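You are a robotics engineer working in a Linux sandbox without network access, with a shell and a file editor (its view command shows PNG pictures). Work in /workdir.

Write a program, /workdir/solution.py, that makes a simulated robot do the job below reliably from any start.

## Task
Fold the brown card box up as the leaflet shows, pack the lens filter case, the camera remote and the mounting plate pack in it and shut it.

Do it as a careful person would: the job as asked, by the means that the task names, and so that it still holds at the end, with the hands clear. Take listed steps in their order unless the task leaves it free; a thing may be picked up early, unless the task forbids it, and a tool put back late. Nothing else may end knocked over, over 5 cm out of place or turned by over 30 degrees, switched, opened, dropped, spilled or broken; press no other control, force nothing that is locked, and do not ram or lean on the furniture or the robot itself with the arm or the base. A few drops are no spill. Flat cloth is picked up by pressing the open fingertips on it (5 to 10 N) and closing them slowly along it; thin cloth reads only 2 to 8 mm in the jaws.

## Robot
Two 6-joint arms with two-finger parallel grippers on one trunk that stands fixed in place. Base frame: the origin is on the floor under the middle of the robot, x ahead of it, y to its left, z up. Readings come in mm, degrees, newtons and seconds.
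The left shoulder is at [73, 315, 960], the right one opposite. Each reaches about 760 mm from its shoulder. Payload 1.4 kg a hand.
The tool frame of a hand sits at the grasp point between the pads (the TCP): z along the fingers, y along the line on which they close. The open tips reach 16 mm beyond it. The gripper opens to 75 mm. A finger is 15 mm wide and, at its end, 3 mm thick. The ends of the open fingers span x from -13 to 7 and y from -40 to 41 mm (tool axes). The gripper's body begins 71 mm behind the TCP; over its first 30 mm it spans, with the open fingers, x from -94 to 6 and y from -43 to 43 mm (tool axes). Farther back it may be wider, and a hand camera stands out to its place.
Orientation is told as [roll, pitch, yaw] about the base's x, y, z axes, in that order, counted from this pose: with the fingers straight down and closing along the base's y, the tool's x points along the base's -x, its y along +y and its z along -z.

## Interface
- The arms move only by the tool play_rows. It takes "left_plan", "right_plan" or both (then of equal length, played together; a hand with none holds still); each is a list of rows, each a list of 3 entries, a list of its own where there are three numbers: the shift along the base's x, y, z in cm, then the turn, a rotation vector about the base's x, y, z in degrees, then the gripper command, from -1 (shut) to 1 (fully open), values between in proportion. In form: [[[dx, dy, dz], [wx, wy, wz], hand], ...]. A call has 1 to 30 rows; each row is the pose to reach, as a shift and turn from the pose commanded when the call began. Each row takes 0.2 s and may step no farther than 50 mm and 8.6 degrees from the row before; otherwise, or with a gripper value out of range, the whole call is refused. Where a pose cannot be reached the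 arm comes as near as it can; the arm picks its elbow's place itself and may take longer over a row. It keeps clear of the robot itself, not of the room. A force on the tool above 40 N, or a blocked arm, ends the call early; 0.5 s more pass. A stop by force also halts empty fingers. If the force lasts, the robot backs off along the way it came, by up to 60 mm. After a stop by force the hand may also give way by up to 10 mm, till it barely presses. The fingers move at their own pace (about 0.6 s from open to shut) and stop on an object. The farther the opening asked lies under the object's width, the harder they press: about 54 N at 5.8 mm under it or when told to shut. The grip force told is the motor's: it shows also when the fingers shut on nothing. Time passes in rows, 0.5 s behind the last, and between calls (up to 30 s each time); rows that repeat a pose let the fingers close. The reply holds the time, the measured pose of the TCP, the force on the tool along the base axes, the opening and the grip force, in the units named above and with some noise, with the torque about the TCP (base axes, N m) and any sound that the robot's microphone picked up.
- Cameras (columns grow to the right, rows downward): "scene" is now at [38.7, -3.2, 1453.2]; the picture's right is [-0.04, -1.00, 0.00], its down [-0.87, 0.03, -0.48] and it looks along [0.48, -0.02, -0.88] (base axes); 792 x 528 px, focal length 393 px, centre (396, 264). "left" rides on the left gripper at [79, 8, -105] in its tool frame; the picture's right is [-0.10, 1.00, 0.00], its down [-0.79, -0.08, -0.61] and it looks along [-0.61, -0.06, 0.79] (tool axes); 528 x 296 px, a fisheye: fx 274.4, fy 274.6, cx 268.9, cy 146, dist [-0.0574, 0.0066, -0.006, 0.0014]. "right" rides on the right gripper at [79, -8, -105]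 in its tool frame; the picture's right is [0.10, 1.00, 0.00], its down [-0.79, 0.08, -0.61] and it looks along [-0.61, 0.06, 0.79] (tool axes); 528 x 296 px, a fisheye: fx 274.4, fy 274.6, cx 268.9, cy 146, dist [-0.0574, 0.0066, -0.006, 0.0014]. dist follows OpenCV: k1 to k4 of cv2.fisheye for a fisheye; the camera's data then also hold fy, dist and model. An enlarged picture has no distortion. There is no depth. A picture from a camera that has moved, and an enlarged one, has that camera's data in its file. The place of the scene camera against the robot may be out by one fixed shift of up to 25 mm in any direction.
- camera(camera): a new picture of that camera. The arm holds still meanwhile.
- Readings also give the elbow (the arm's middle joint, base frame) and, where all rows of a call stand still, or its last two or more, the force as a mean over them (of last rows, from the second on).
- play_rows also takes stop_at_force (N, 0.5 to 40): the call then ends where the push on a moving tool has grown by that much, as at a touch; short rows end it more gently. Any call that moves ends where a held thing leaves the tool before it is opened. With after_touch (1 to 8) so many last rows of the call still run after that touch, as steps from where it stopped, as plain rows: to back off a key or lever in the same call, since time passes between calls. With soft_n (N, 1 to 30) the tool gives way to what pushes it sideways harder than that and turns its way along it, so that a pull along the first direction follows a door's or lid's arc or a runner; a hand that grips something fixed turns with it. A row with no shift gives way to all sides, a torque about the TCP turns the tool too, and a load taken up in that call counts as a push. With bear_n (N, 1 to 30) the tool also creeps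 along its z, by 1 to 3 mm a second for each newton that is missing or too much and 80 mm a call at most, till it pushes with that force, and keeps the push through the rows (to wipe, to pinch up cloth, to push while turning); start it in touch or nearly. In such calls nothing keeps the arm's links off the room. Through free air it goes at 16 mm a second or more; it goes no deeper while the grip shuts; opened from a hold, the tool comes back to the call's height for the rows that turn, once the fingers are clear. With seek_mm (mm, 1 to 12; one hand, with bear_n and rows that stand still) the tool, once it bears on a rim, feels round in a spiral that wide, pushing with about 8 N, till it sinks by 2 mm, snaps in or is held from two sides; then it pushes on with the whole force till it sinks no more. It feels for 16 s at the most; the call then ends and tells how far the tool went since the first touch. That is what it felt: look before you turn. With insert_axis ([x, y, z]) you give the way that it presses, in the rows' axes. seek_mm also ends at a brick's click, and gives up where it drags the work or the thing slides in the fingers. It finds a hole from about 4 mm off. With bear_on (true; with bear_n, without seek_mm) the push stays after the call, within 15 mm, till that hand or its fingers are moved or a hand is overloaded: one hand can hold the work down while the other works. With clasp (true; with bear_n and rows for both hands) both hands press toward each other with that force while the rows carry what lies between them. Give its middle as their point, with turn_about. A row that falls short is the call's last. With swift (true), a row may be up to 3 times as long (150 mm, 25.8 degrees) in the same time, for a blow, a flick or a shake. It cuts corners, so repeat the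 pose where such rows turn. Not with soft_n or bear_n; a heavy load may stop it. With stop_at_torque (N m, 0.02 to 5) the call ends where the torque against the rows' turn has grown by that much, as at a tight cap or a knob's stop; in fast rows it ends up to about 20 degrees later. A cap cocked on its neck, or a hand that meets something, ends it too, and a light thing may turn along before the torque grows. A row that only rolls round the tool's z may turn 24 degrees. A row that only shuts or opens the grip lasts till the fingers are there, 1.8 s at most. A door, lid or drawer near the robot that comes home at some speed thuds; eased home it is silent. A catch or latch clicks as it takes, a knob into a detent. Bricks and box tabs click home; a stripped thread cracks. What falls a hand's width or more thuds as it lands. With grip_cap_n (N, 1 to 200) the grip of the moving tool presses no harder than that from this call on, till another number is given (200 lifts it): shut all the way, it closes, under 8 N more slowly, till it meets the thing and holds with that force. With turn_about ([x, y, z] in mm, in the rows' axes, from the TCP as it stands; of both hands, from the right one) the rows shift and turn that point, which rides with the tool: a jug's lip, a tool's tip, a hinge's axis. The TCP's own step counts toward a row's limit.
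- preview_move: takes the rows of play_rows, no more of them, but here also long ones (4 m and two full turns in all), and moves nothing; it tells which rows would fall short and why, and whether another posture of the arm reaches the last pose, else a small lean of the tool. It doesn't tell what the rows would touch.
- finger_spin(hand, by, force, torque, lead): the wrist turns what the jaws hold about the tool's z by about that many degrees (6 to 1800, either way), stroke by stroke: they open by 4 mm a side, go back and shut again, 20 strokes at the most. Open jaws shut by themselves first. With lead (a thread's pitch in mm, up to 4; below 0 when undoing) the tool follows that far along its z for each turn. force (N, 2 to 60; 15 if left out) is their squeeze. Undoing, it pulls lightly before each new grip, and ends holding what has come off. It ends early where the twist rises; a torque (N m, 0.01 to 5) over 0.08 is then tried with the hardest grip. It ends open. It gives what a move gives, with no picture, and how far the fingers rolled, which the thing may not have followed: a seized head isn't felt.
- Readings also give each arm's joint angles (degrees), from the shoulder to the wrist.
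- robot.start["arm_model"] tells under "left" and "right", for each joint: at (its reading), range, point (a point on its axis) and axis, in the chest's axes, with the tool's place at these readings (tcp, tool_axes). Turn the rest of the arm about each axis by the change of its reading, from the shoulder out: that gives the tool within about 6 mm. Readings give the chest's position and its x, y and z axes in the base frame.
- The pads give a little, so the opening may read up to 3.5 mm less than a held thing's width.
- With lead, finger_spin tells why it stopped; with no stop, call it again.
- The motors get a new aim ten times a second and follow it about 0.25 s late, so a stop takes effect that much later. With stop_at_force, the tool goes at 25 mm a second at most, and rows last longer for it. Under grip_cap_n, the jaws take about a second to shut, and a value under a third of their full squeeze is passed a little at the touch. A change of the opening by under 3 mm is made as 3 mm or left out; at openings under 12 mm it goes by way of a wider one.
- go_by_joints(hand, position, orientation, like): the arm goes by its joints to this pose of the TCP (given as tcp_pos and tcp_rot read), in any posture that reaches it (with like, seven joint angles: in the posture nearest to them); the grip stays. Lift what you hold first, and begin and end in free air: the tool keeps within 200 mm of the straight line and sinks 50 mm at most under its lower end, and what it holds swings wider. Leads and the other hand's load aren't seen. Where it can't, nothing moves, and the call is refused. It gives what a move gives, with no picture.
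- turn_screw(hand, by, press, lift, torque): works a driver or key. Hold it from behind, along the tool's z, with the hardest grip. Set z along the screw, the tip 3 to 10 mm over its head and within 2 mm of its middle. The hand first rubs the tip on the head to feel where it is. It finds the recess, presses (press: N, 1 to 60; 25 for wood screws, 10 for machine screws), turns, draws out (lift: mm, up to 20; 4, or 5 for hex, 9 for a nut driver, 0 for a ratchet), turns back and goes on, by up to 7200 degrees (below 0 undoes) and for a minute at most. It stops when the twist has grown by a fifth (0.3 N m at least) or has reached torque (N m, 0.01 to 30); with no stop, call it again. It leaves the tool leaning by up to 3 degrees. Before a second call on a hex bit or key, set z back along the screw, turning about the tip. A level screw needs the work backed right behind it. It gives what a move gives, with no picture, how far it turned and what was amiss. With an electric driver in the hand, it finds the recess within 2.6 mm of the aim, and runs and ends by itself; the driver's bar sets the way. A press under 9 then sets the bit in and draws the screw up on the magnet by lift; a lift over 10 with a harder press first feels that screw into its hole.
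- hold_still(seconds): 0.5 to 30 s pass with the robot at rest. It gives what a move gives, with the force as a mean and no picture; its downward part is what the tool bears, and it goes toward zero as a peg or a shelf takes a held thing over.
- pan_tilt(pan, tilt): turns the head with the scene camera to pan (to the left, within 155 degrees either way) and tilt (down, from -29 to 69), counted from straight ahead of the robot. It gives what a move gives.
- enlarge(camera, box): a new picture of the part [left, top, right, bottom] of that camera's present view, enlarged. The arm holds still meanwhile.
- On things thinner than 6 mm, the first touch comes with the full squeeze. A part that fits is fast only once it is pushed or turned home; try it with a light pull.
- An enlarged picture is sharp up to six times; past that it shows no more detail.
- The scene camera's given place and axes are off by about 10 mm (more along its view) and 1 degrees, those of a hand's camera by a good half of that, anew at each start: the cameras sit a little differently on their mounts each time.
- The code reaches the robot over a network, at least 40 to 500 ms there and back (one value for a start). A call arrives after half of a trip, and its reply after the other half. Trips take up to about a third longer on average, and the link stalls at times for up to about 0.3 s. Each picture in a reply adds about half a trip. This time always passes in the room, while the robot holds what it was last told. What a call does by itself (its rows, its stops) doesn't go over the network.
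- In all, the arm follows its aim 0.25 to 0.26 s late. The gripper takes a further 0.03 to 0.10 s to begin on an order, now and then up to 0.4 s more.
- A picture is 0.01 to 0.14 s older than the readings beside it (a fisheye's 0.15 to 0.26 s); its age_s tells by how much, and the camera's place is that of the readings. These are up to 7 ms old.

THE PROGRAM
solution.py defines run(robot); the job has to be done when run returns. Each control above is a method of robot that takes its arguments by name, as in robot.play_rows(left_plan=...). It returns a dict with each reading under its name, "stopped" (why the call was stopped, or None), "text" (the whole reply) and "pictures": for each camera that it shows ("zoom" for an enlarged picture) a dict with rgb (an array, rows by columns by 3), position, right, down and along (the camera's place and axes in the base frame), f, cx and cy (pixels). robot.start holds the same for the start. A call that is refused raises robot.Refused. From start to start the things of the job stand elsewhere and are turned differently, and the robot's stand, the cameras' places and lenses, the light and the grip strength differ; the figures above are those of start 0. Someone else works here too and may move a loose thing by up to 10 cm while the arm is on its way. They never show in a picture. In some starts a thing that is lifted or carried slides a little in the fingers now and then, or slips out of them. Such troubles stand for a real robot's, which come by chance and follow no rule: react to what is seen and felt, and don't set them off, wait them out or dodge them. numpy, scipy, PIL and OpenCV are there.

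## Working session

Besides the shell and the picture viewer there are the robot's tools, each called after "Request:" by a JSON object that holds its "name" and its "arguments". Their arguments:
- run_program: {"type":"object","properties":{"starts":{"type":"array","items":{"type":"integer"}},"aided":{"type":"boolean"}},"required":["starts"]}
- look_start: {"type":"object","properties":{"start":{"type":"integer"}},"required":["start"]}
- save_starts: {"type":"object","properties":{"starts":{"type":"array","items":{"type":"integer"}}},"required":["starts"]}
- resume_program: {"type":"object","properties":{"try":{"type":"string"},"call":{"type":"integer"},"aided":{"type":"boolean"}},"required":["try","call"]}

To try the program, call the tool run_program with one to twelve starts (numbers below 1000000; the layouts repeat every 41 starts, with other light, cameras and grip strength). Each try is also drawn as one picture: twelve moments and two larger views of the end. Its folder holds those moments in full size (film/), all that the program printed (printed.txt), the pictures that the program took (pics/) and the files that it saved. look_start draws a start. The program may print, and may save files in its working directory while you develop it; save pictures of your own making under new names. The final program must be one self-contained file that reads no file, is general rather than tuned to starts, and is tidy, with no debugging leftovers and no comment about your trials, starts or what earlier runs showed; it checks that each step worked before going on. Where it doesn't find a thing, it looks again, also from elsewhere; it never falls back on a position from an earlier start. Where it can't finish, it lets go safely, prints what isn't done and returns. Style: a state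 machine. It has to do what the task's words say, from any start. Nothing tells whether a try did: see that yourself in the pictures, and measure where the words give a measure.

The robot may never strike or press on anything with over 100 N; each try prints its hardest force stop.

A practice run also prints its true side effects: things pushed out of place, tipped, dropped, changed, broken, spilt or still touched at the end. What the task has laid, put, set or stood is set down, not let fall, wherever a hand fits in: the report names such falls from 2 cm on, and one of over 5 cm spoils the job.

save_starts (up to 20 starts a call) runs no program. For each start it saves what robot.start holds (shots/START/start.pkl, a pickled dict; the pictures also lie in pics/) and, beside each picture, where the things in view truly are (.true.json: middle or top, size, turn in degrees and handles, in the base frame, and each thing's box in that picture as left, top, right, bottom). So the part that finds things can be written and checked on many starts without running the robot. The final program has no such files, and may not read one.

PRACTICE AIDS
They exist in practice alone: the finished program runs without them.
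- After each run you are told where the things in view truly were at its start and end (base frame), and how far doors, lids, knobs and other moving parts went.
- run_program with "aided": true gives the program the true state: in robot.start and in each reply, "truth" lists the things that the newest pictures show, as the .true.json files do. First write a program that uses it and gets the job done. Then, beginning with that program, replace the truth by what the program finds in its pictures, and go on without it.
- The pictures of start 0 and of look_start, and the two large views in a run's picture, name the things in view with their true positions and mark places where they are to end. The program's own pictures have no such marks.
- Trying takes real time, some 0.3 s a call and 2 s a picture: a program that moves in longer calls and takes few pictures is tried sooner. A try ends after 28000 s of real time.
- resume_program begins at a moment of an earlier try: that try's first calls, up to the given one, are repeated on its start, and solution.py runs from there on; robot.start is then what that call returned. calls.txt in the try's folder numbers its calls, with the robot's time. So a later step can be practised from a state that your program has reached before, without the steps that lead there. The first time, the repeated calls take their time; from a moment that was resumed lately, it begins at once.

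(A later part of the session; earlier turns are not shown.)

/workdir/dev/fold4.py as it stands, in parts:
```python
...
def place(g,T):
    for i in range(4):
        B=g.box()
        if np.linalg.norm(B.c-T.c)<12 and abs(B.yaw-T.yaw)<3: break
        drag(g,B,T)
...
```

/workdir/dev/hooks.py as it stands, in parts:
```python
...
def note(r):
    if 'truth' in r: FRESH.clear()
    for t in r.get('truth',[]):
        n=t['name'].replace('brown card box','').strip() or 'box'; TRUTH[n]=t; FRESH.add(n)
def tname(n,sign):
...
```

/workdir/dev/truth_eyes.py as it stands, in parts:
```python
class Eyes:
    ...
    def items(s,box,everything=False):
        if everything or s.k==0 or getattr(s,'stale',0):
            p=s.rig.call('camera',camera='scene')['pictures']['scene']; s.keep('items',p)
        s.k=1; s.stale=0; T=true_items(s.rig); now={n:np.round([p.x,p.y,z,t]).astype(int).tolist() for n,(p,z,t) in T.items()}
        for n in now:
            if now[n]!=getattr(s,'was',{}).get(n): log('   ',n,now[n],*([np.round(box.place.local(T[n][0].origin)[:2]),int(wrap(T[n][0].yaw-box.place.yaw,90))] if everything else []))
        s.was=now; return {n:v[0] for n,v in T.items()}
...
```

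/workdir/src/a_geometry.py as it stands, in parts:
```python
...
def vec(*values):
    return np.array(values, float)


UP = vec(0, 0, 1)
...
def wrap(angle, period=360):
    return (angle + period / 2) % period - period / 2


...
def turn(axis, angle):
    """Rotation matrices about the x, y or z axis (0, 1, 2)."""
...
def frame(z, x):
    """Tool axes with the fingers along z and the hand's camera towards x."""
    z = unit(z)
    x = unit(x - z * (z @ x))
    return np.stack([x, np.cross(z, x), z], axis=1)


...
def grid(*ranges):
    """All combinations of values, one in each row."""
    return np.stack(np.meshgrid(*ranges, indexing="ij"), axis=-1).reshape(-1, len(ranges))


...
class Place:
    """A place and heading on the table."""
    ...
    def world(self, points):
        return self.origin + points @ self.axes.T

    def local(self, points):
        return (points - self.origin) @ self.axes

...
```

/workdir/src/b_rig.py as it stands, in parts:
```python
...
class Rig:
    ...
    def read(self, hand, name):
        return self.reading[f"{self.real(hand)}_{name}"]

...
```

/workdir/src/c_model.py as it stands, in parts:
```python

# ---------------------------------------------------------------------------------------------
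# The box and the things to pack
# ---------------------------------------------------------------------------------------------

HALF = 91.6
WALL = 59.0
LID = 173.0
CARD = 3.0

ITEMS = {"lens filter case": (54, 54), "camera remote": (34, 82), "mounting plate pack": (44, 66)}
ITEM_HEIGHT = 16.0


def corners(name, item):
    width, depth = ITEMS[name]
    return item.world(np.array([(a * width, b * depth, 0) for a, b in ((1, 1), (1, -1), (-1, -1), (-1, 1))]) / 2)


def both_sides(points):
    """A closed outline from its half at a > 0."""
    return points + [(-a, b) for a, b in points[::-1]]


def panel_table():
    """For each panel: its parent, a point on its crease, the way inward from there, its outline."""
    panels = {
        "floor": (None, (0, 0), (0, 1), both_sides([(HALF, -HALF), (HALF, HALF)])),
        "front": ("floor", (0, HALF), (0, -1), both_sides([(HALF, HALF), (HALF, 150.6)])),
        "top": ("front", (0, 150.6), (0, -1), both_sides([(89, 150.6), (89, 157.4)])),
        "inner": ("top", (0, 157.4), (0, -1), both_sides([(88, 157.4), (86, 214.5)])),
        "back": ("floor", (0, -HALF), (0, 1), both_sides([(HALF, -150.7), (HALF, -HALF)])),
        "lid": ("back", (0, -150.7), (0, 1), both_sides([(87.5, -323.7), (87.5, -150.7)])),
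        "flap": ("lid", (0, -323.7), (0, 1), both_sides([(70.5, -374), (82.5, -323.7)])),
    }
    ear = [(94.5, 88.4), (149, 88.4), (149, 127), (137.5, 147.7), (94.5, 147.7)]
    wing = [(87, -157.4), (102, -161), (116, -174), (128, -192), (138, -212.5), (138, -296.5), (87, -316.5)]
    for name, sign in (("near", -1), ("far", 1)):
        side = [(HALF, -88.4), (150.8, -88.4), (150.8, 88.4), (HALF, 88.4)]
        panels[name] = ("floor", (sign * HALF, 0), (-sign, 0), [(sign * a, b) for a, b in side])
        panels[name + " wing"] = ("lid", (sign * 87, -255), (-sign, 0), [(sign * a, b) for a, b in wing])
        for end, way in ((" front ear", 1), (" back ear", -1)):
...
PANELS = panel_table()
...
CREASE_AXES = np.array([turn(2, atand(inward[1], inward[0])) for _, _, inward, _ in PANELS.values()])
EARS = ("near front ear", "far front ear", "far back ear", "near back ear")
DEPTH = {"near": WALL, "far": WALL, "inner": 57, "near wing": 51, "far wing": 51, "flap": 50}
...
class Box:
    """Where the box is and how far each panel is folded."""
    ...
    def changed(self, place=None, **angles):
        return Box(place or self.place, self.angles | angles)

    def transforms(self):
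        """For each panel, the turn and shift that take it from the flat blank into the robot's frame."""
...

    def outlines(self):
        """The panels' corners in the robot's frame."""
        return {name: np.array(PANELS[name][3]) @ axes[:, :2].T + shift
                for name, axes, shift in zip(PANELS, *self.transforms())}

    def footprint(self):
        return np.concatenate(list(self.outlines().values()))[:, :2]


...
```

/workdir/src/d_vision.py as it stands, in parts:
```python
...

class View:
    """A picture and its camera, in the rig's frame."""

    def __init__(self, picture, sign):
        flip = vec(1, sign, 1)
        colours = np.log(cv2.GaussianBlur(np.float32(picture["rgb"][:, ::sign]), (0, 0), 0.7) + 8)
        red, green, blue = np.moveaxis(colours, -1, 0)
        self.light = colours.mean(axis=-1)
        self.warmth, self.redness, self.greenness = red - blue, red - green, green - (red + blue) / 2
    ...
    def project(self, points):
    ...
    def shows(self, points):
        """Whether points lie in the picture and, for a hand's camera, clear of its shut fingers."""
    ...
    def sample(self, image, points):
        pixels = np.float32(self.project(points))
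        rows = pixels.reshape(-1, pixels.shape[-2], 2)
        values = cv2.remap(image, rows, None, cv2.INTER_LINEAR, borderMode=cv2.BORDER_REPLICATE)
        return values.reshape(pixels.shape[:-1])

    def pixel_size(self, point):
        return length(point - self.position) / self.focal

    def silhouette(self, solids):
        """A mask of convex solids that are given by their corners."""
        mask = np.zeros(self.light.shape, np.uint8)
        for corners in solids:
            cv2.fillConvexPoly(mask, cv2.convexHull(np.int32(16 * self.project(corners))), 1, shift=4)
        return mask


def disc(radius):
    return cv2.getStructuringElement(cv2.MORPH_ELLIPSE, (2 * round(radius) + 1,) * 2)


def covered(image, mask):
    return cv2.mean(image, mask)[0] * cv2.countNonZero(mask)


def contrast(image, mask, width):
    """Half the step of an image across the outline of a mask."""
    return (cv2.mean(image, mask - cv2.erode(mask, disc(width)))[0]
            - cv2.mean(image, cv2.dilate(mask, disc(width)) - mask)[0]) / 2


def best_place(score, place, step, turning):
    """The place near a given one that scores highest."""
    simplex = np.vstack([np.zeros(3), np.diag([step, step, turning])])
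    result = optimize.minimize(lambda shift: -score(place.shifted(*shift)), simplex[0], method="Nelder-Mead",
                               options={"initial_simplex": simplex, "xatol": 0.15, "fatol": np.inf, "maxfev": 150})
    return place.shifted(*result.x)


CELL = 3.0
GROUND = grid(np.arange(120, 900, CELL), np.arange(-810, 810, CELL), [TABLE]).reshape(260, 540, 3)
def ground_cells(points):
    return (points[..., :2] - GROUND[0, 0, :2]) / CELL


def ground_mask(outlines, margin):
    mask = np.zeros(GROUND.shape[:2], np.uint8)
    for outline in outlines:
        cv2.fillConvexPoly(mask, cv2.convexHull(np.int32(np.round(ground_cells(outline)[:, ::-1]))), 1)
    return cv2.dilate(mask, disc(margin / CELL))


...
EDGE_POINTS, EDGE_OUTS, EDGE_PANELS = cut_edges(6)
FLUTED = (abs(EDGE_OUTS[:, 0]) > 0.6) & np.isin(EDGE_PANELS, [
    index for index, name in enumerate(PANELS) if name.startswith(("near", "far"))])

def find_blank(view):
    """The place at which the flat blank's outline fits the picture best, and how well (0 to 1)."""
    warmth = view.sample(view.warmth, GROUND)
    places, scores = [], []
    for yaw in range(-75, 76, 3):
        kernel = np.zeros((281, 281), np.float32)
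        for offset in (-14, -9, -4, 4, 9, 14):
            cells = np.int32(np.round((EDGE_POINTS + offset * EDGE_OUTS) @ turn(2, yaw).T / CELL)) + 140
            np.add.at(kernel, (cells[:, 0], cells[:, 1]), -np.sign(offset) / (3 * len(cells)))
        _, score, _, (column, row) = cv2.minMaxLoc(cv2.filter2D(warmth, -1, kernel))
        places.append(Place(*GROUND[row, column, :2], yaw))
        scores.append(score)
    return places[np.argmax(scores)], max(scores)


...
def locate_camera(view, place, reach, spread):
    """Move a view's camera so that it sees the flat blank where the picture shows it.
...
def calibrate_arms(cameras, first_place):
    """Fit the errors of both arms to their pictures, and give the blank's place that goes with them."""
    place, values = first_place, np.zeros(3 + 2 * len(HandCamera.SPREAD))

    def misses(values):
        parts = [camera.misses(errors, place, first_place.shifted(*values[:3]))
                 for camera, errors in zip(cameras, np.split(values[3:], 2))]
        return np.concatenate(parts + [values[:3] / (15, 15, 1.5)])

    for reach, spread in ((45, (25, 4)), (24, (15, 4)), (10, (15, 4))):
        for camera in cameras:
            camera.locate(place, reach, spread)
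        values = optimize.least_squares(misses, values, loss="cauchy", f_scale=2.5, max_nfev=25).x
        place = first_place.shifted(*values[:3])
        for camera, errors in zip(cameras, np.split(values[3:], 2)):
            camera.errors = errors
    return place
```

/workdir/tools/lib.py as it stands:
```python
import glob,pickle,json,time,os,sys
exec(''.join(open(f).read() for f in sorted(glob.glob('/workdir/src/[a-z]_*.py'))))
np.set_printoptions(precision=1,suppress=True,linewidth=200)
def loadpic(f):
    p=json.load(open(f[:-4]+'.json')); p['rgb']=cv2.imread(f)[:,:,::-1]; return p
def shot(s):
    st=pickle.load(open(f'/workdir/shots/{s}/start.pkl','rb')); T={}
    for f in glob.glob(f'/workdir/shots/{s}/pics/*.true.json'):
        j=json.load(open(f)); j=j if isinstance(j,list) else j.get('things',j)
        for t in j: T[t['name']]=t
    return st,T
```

View /workdir/view/a.png

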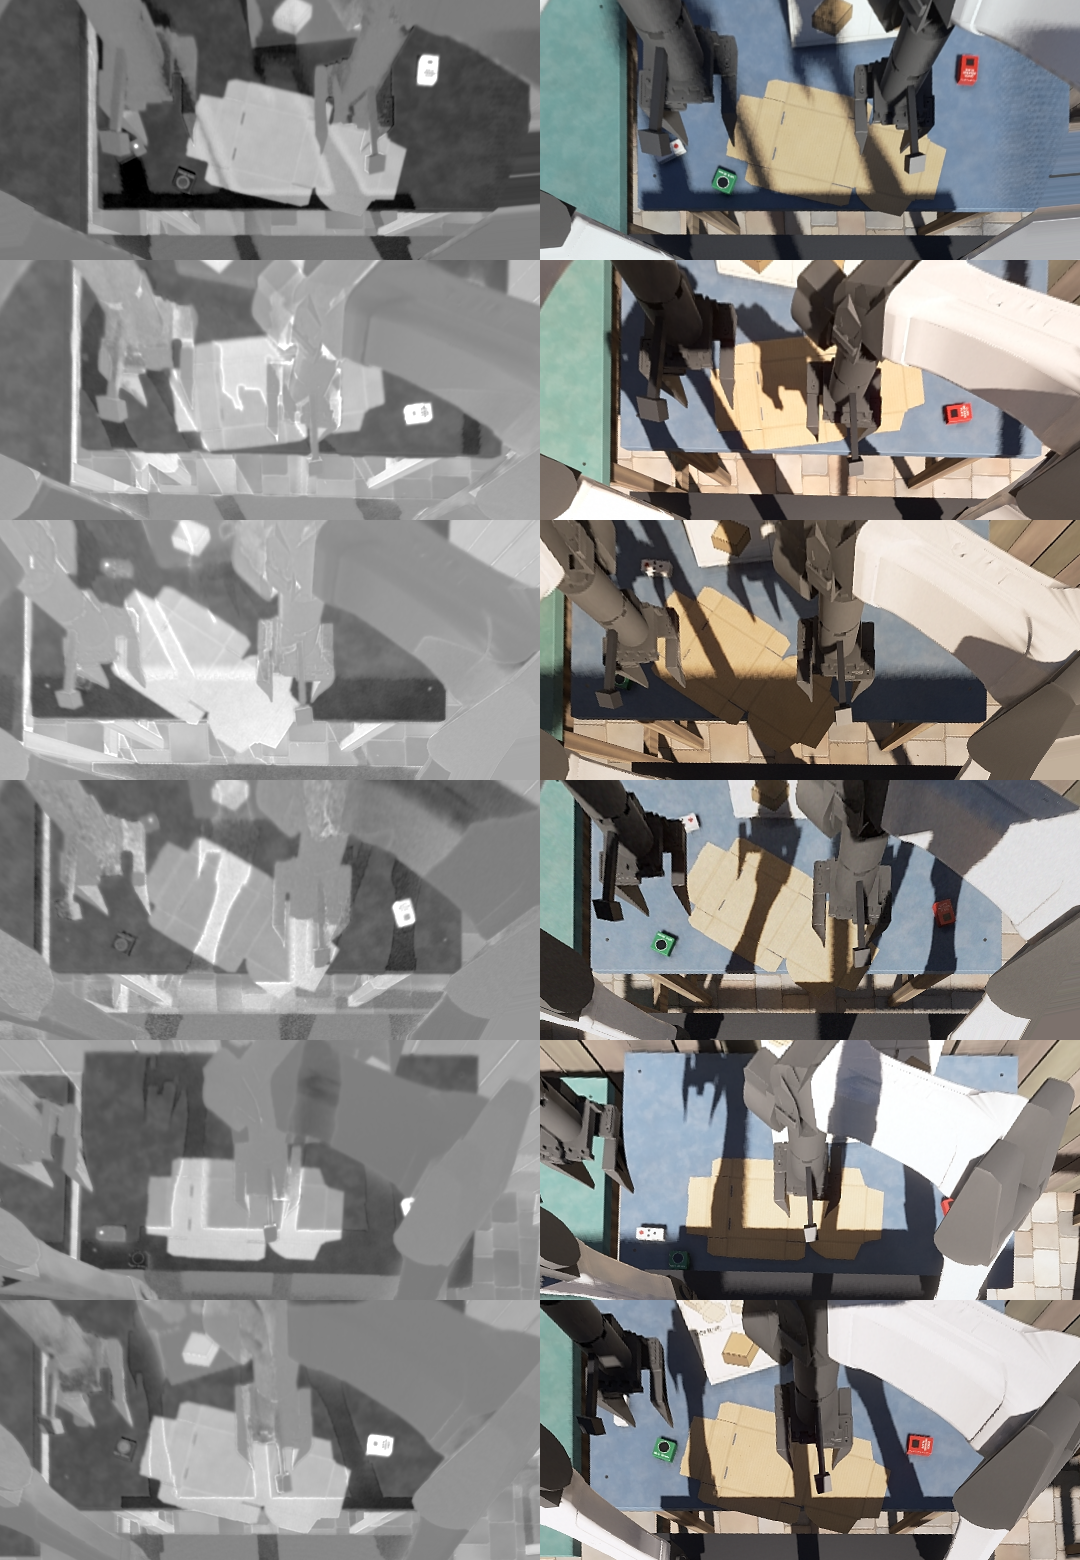

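```bash
cd /workdir && python3 - <<'E'
s=open('src/c_model.py').read()
s=s.replace('''EARS = (''','''SOLIDS = np.array([[(a, b, z) for a, b in (outline * 2)[:7] for z in (-CARD / 2, CARD / 2)]
                   for *_, outline in PANELS.values()])
EARS = (''')
s=s.replace('''    def outlines(self):
        """The panels' corners in the robot's frame."""
        return {name: np.array(PANELS[name][3]) @ axes[:, :2].T + shift
                for name, axes, shift in zip(PANELS, *self.transforms())}

    def footprint(self):
        return np.concatenate(list(self.outlines().values()))[:, :2]
''','''    def solids(self):
        """The panels' corners in the robot's frame."""
        turns, shifts = self.transforms()
        return SOLIDS @ np.swapaxes(turns, 1, 2) + shifts[:, None]

    def corners(self):
        return self.solids().reshape(-1, 3)
''')
a=s.index('def corners(name'); b=s.index('def both_sides')
s=s[:a]+'''def item_corners(name, place):
    width, depth = ITEMS[name]
    return place.world(grid((-width / 2, width / 2), (-depth / 2, depth / 2), (0, ITEM_HEIGHT)))


'''+s[b:]
open('src/c_model.py','w').write(s)
s=open('src/d_vision.py').read()
s=s.replace('''    def silhouette(self, solids):
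        """A mask of convex solids that are given by their corners."""
        mask = np.zeros(self.light.shape, np.uint8)
        for corners in solids:
            cv2.fillConvexPoly(mask, cv2.convexHull(np.int32(16 * self.project(corners))), 1, shift=4)
        return mask
''','''    def silhouette(self, solids):
        """A mask of convex solids that are given by their corners."""
        mask = np.zeros(self.light.shape, np.uint8)
        for corners in np.int32(16 * self.project(solids)):
            cv2.fillConvexPoly(mask, cv2.convexHull(corners), 1, shift=4)
        return mask

    def from_ground(self, image):
        """A map of the table as this camera would see it."""
        corners = GROUND[[0, 0, -1, -1], [0, -1, -1, 0]]
        warp = cv2.getPerspectiveTransform(np.float32(ground_cells(corners)[:, ::-1]), np.float32(self.project(corners)))
        return cv2.warpPerspective(image, warp, self.light.shape[::-1], borderMode=cv2.BORDER_REPLICATE)
''')
blk=s[s.index('CELL = 3.0'):s.index('# ---------------------------------------------------------------------------------------------\n# The flat blank')]
s=s.replace(blk,'').replace('class View:',blk+'class View:')
s=s.replace('''def find_blank(view):''','''def find_table_edge(view, box):
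    """The x of the table's near edge, for each y of the ground map."""
    warmth = view.sample(view.warmth, GROUND)
    drop = np.clip(warmth[:-4] - warmth[4:], -0.1, 0.5) * (1 - ground_mask(box.solids(), 15)[2:-2])
    columns = np.flatnonzero(abs(GROUND[0, :, 1]) < 450)
    lines = grid(np.arange(0, (box.place.x - 180) / CELL, 0.5), np.arange(-0.1, 0.101, 0.005))
    rows = lines[:, :1] + lines[:, 1:] * GROUND[0, :, 1] / CELL
    drops = ndimage.map_coordinates(drop, np.broadcast_arrays(rows[:, columns], columns), order=1)
    return GROUND[2, 0, 0] + CELL * rows[np.argmax(drops.mean(axis=1))]


def find_blank(view):''').replace("fits the picture best, and how well (0 to 1).","fits the picture best, and how well.")
s+='''

# ---------------------------------------------------------------------------------------------
# Finding the box and the things
# ---------------------------------------------------------------------------------------------

CHAINS = (("front", "top", "inner"), ("back", "lid", "flap"))


class BoxFit:
    """Fits the box to a picture: its silhouette to the card's colour, its cut edges to the flutes that show in them."""

    def __init__(self, view, card, former):
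        self.view, self.card, self.former = view, card, former
        self.pixel = view.pixel_size(former.place.origin)
        corners = np.sqrt(np.maximum(cv2.cornerMinEigenVal(view.light, 3), 0))
        self.flutes = np.clip(cv2.GaussianBlur(corners, (0, 0), 1.0) / 0.04, 0, 1)

    def score(self, box):
        turns, shifts = box.transforms()
        panels = EDGE_PANELS[FLUTED]
        edges = np.einsum("nij,nj->ni", turns[panels], EDGE_POINTS[FLUTED]) + shifts[panels]
        mask = self.view.silhouette(SOLIDS @ np.swapaxes(turns, 1, 2) + shifts[:, None])
        return covered(self.card, mask) * self.pixel**2 + 20 * self.view.sample(self.flutes, edges).sum()

    def quality(self, box):
        return contrast(self.card, self.view.silhouette(box.solids()), 5 / self.pixel)

    def slide(self, box, step):
        return box.changed(best_place(lambda place: self.score(box.changed(place)), box.place, step, step / 3))

    def fold(self, box, ranges, doubt=0):
        """The best of all combinations of angles. Doubt is the price of leaving the former ones."""
        trials = [box.changed(**dict(zip(ranges, angles))) for angles in grid(*ranges.values())]
        change = np.array([sum(abs(trial.angles[name] - self.former.angles[name]) for name in ranges) for trial in trials])
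        return trials[np.argmax([self.score(trial) for trial in trials] - doubt * np.log1p(change / 3))]

    def search(self, box, expected):
        """Try the expected ranges of angles: together for panels that hang on one another, then singly."""
        for chain in CHAINS:
            names = [name for name in chain if name in expected]
            if len(names) > 1:
                box = self.fold(box, {name: np.linspace(*expected[name], 20 if len(names) == 2 else 9) for name in names})
        for name, (low, high) in expected.items():
            box = self.fold(box, {name: np.arange(low, high + 1, 1.5)})
        return box

    def polish(self, box, expected):
        for name in list(PANELS)[1:]:
            low, high = expected.get(name, (0, 125))
            for reach, step in ((24, 2), (1.5, 0.5)):
                angles = np.unique(np.clip(box.angles[name] + np.arange(-reach, reach + step, step), low, high))
                box = self.fold(box, {name: angles}, 0 if name in expected else 60)
        return box

    def fit(self, places, expected):
        guess = self.former.changed(**{name: np.mean(limits) for name, limits in expected.items()})
        box = max((self.slide(guess.changed(place), 12) for place in places), key=self.score)
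        for step in (6, 3):
            box = self.slide(self.search(box, expected), step)
        return self.slide(self.polish(box, expected), 1.5)


def ring(radius, count=8):
    return radius * turn(2, np.arange(count) * 360 / count)[..., 0]


class ItemFit:
    """Finds a thing in a picture: the case by its green, the pack by its red, the remote by its buttons."""

    BUTTONS = np.array([(0, 25.5, ITEM_HEIGHT), (-8.3, 2.5, ITEM_HEIGHT), (8.3, 2.5, ITEM_HEIGHT), (0, -15.5, ITEM_HEIGHT)])
    PROBES = BUTTONS[:, None] + vec(1.45, 1, 1, 1)[:, None, None] * np.vstack([ring(2.2), ring(6.8)])

    def __init__(self, view, name):
        self.view, self.name, self.buttons = view, name, name == "camera remote"
        colour = (view.greenness - 0.22) / 0.12 if name == "lens filter case" else (view.redness - 0.6) / 0.2
        self.colour = np.clip(colour, -1, 1)

    def score(self, place):
        if not self.buttons:
            return covered(self.colour, self.view.silhouette(item_corners(self.name, place)[None]))
        probes = place.world(self.PROBES)
        values = np.vstack([self.view.sample(self.view.redness, probes[0]), -self.view.sample(self.view.light, probes[1:])])
        return np.tanh((values[:, :8].mean(axis=1)[:, None] - values[:, 8:]) / 0.5).mean()

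    def quality(self, place):
        if self.buttons:
            return self.score(place)
        mask = self.view.silhouette(item_corners(self.name, place)[None])
        return contrast(self.colour, mask, 4 / self.view.pixel_size(place.origin))

    def seeds(self, region):
        """Spots within a region of the ground map that have the thing's colour and about its size."""
        image, size = (self.view.redness, 5) if self.buttons else (self.colour, 18)
        top = self.view.sample(image, GROUND + ITEM_HEIGHT * UP)
        blobs = cv2.GaussianBlur(top, (0, 0), size / CELL) - cv2.GaussianBlur(top, (0, 0), 2 * size / CELL)
        peaks = (blobs == cv2.dilate(blobs, disc(2 * size / CELL))) & (blobs > 0.04) & (region > 0)
        peaks &= self.view.shows(GROUND)
        return GROUND[peaks][np.argsort(-blobs[peaks])[:16 if self.buttons else 4]]

    def find(self, region):
        """The thing's place, or None."""
        found = []
        for seed in self.seeds(region):
            places = [Place(*(seed - self.buttons * turn(2, yaw) @ self.BUTTONS[0])[:2], yaw)
                      for yaw in range(0, 360 if self.buttons else 180, 8)]
            found.append(best_place(self.score, max(places, key=self.score), 3, 6))
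        best = max(found, key=self.quality, default=None)
        return best if best and self.quality(best) > 0.45 else None
'''
open('src/d_vision.py','w').write(s)
E
cat > /tmp/t3.py <<'E'
exec(open('/workdir/tools/lib.py').read())
ims=[]; t=time.time(); Q={n:[] for n in ITEMS}
for s in range(40):
    st,T=shot(s); p=st['pictures']['scene']; b=T['brown card box']; P=Place(*b['centre'][:2],b['yaw']+180); V=View(p,1)
    if s!=8: locate_camera(V,P,40,(25,1.5))
    e=find_table_edge(V,Box(P)); rgb=np.float32(p['rgb']); im=np.stack([V.sample(np.ascontiguousarray(rgb[...,c]),GROUND) for c in(2,1,0)],-1).astype(np.uint8)
    im[np.clip(np.int32((e-120)/3),0,259),np.arange(540)]=(0,0,255); im[np.clip(np.int32((e-120)/3)+1,0,259),np.arange(540)]=(0,0,255)
    ims.append(cv2.resize(im[130::-1,::-1],(320,131),interpolation=cv2.INTER_AREA)); out=[]
    for n in ITEMS:
        F=ItemFit(V,n); r=F.find(np.ones(GROUND.shape[:2])); c=T[n]
        if r: Q[n].append((s,round(F.quality(r),2),*np.round([*Place(*c['centre'][:2],c['yaw']).local(r.origin)[:2],wrap(r.yaw-c['yaw'],90)]).astype(int).tolist()))
    print(s,int(e[270]),int(e[420]-e[120]),int(Box(P).corners()[:,0].min()),int(P.x),end=' | ')
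print(time.time()-t)
for n in Q: print(n,[tuple(map(float,q)) for q in Q[n] if max(map(abs,q[2:]))>6],len(Q[n]),np.percentile([q[1] for q in Q[n]],[0,25,50,75])*100,np.median([q[2:] for q in Q[n]],0),np.median(np.abs([q[2:] for q in Q[n]]),0))
cv2.imwrite('view/a.png',np.vstack([np.hstack(ims[i:i+5]) for i in range(0,40,5)]))
E
python3 /tmp/t3.py
```

```text
0 301 4 353 519 | 1 255 0 345 521 | 2 208 4 329 503 | 3 258 9 286 505 | 4 189 0 225 389 | 5 207 9 139 410 | 6 186 0 180 336 | 7 205 -8 158 405 | 8 190 -13 150 361 | 9 253 -4 242 420 | 10 298 4 229 500 | 11 255 0 327 480 | 12 255 0 261 434 | 13 192 0 228 382 | 14 207 0 186 355 | 15 189 -8 180 357 | 16 213 0 254 405 | 17 303 0 230 449 | 18 306 0 209 487 | 19 189 4 119 342 | 20 210 -4 220 403 | 21 301 -4 285 463 | 22 301 4 308 472 | 23 256 4 284 440 | 24 255 0 230 399 | 25 303 0 331 484 | 26 192 0 186 365 | 27 204 0 184 377 | 28 255 0 184 390 | 29 250 9 209 397 | 30 208 4 219 421 | 31 205 4 123 404 | 32 346 13 306 508 | 33 303 0 280 468 | 34 306 0 331 487 | 35 256 9 290 478 | 36 301 -4 328 486 | 37 255 9 239 441 | 38 348 0 368 532 | 39 208 -4 173 366 | 18.017700910568237
lens filter case [] 5 [48. 49. 52. 57.] [-2. -1. -1.] [2. 1. 2.]
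camera remote [(6.0, 0.5699999928474426, -18.0, 5.0, 44.0), (8.0, 0.8700000047683716, 2.0, 7.0, 0.0), (19.0, 0.49000000953674316, -487.0, 536.0, 20.0), (22.0, 0.5199999809265137, -41.0, -690.0, 12.0), (28.0, 0.5299999713897705, 828.0, -59.0, -16.0), (31.0, 0.44999998807907104, 448.0, -603.0, -11.0), (32.0, 0.5400000214576721, -223.0, 415.0, 20.0), (39.0, 0.6100000143051147, 15.0, 1.0, 30.0)] 32 [45.  56.  69.5 79. ] [-0.5 -1.   0. ] [2. 2. 1.]
mounting plate pack [] 15 [47.  50.5 55.  58.5] [ 2. -1.  0.] [2. 2. 2.]
```

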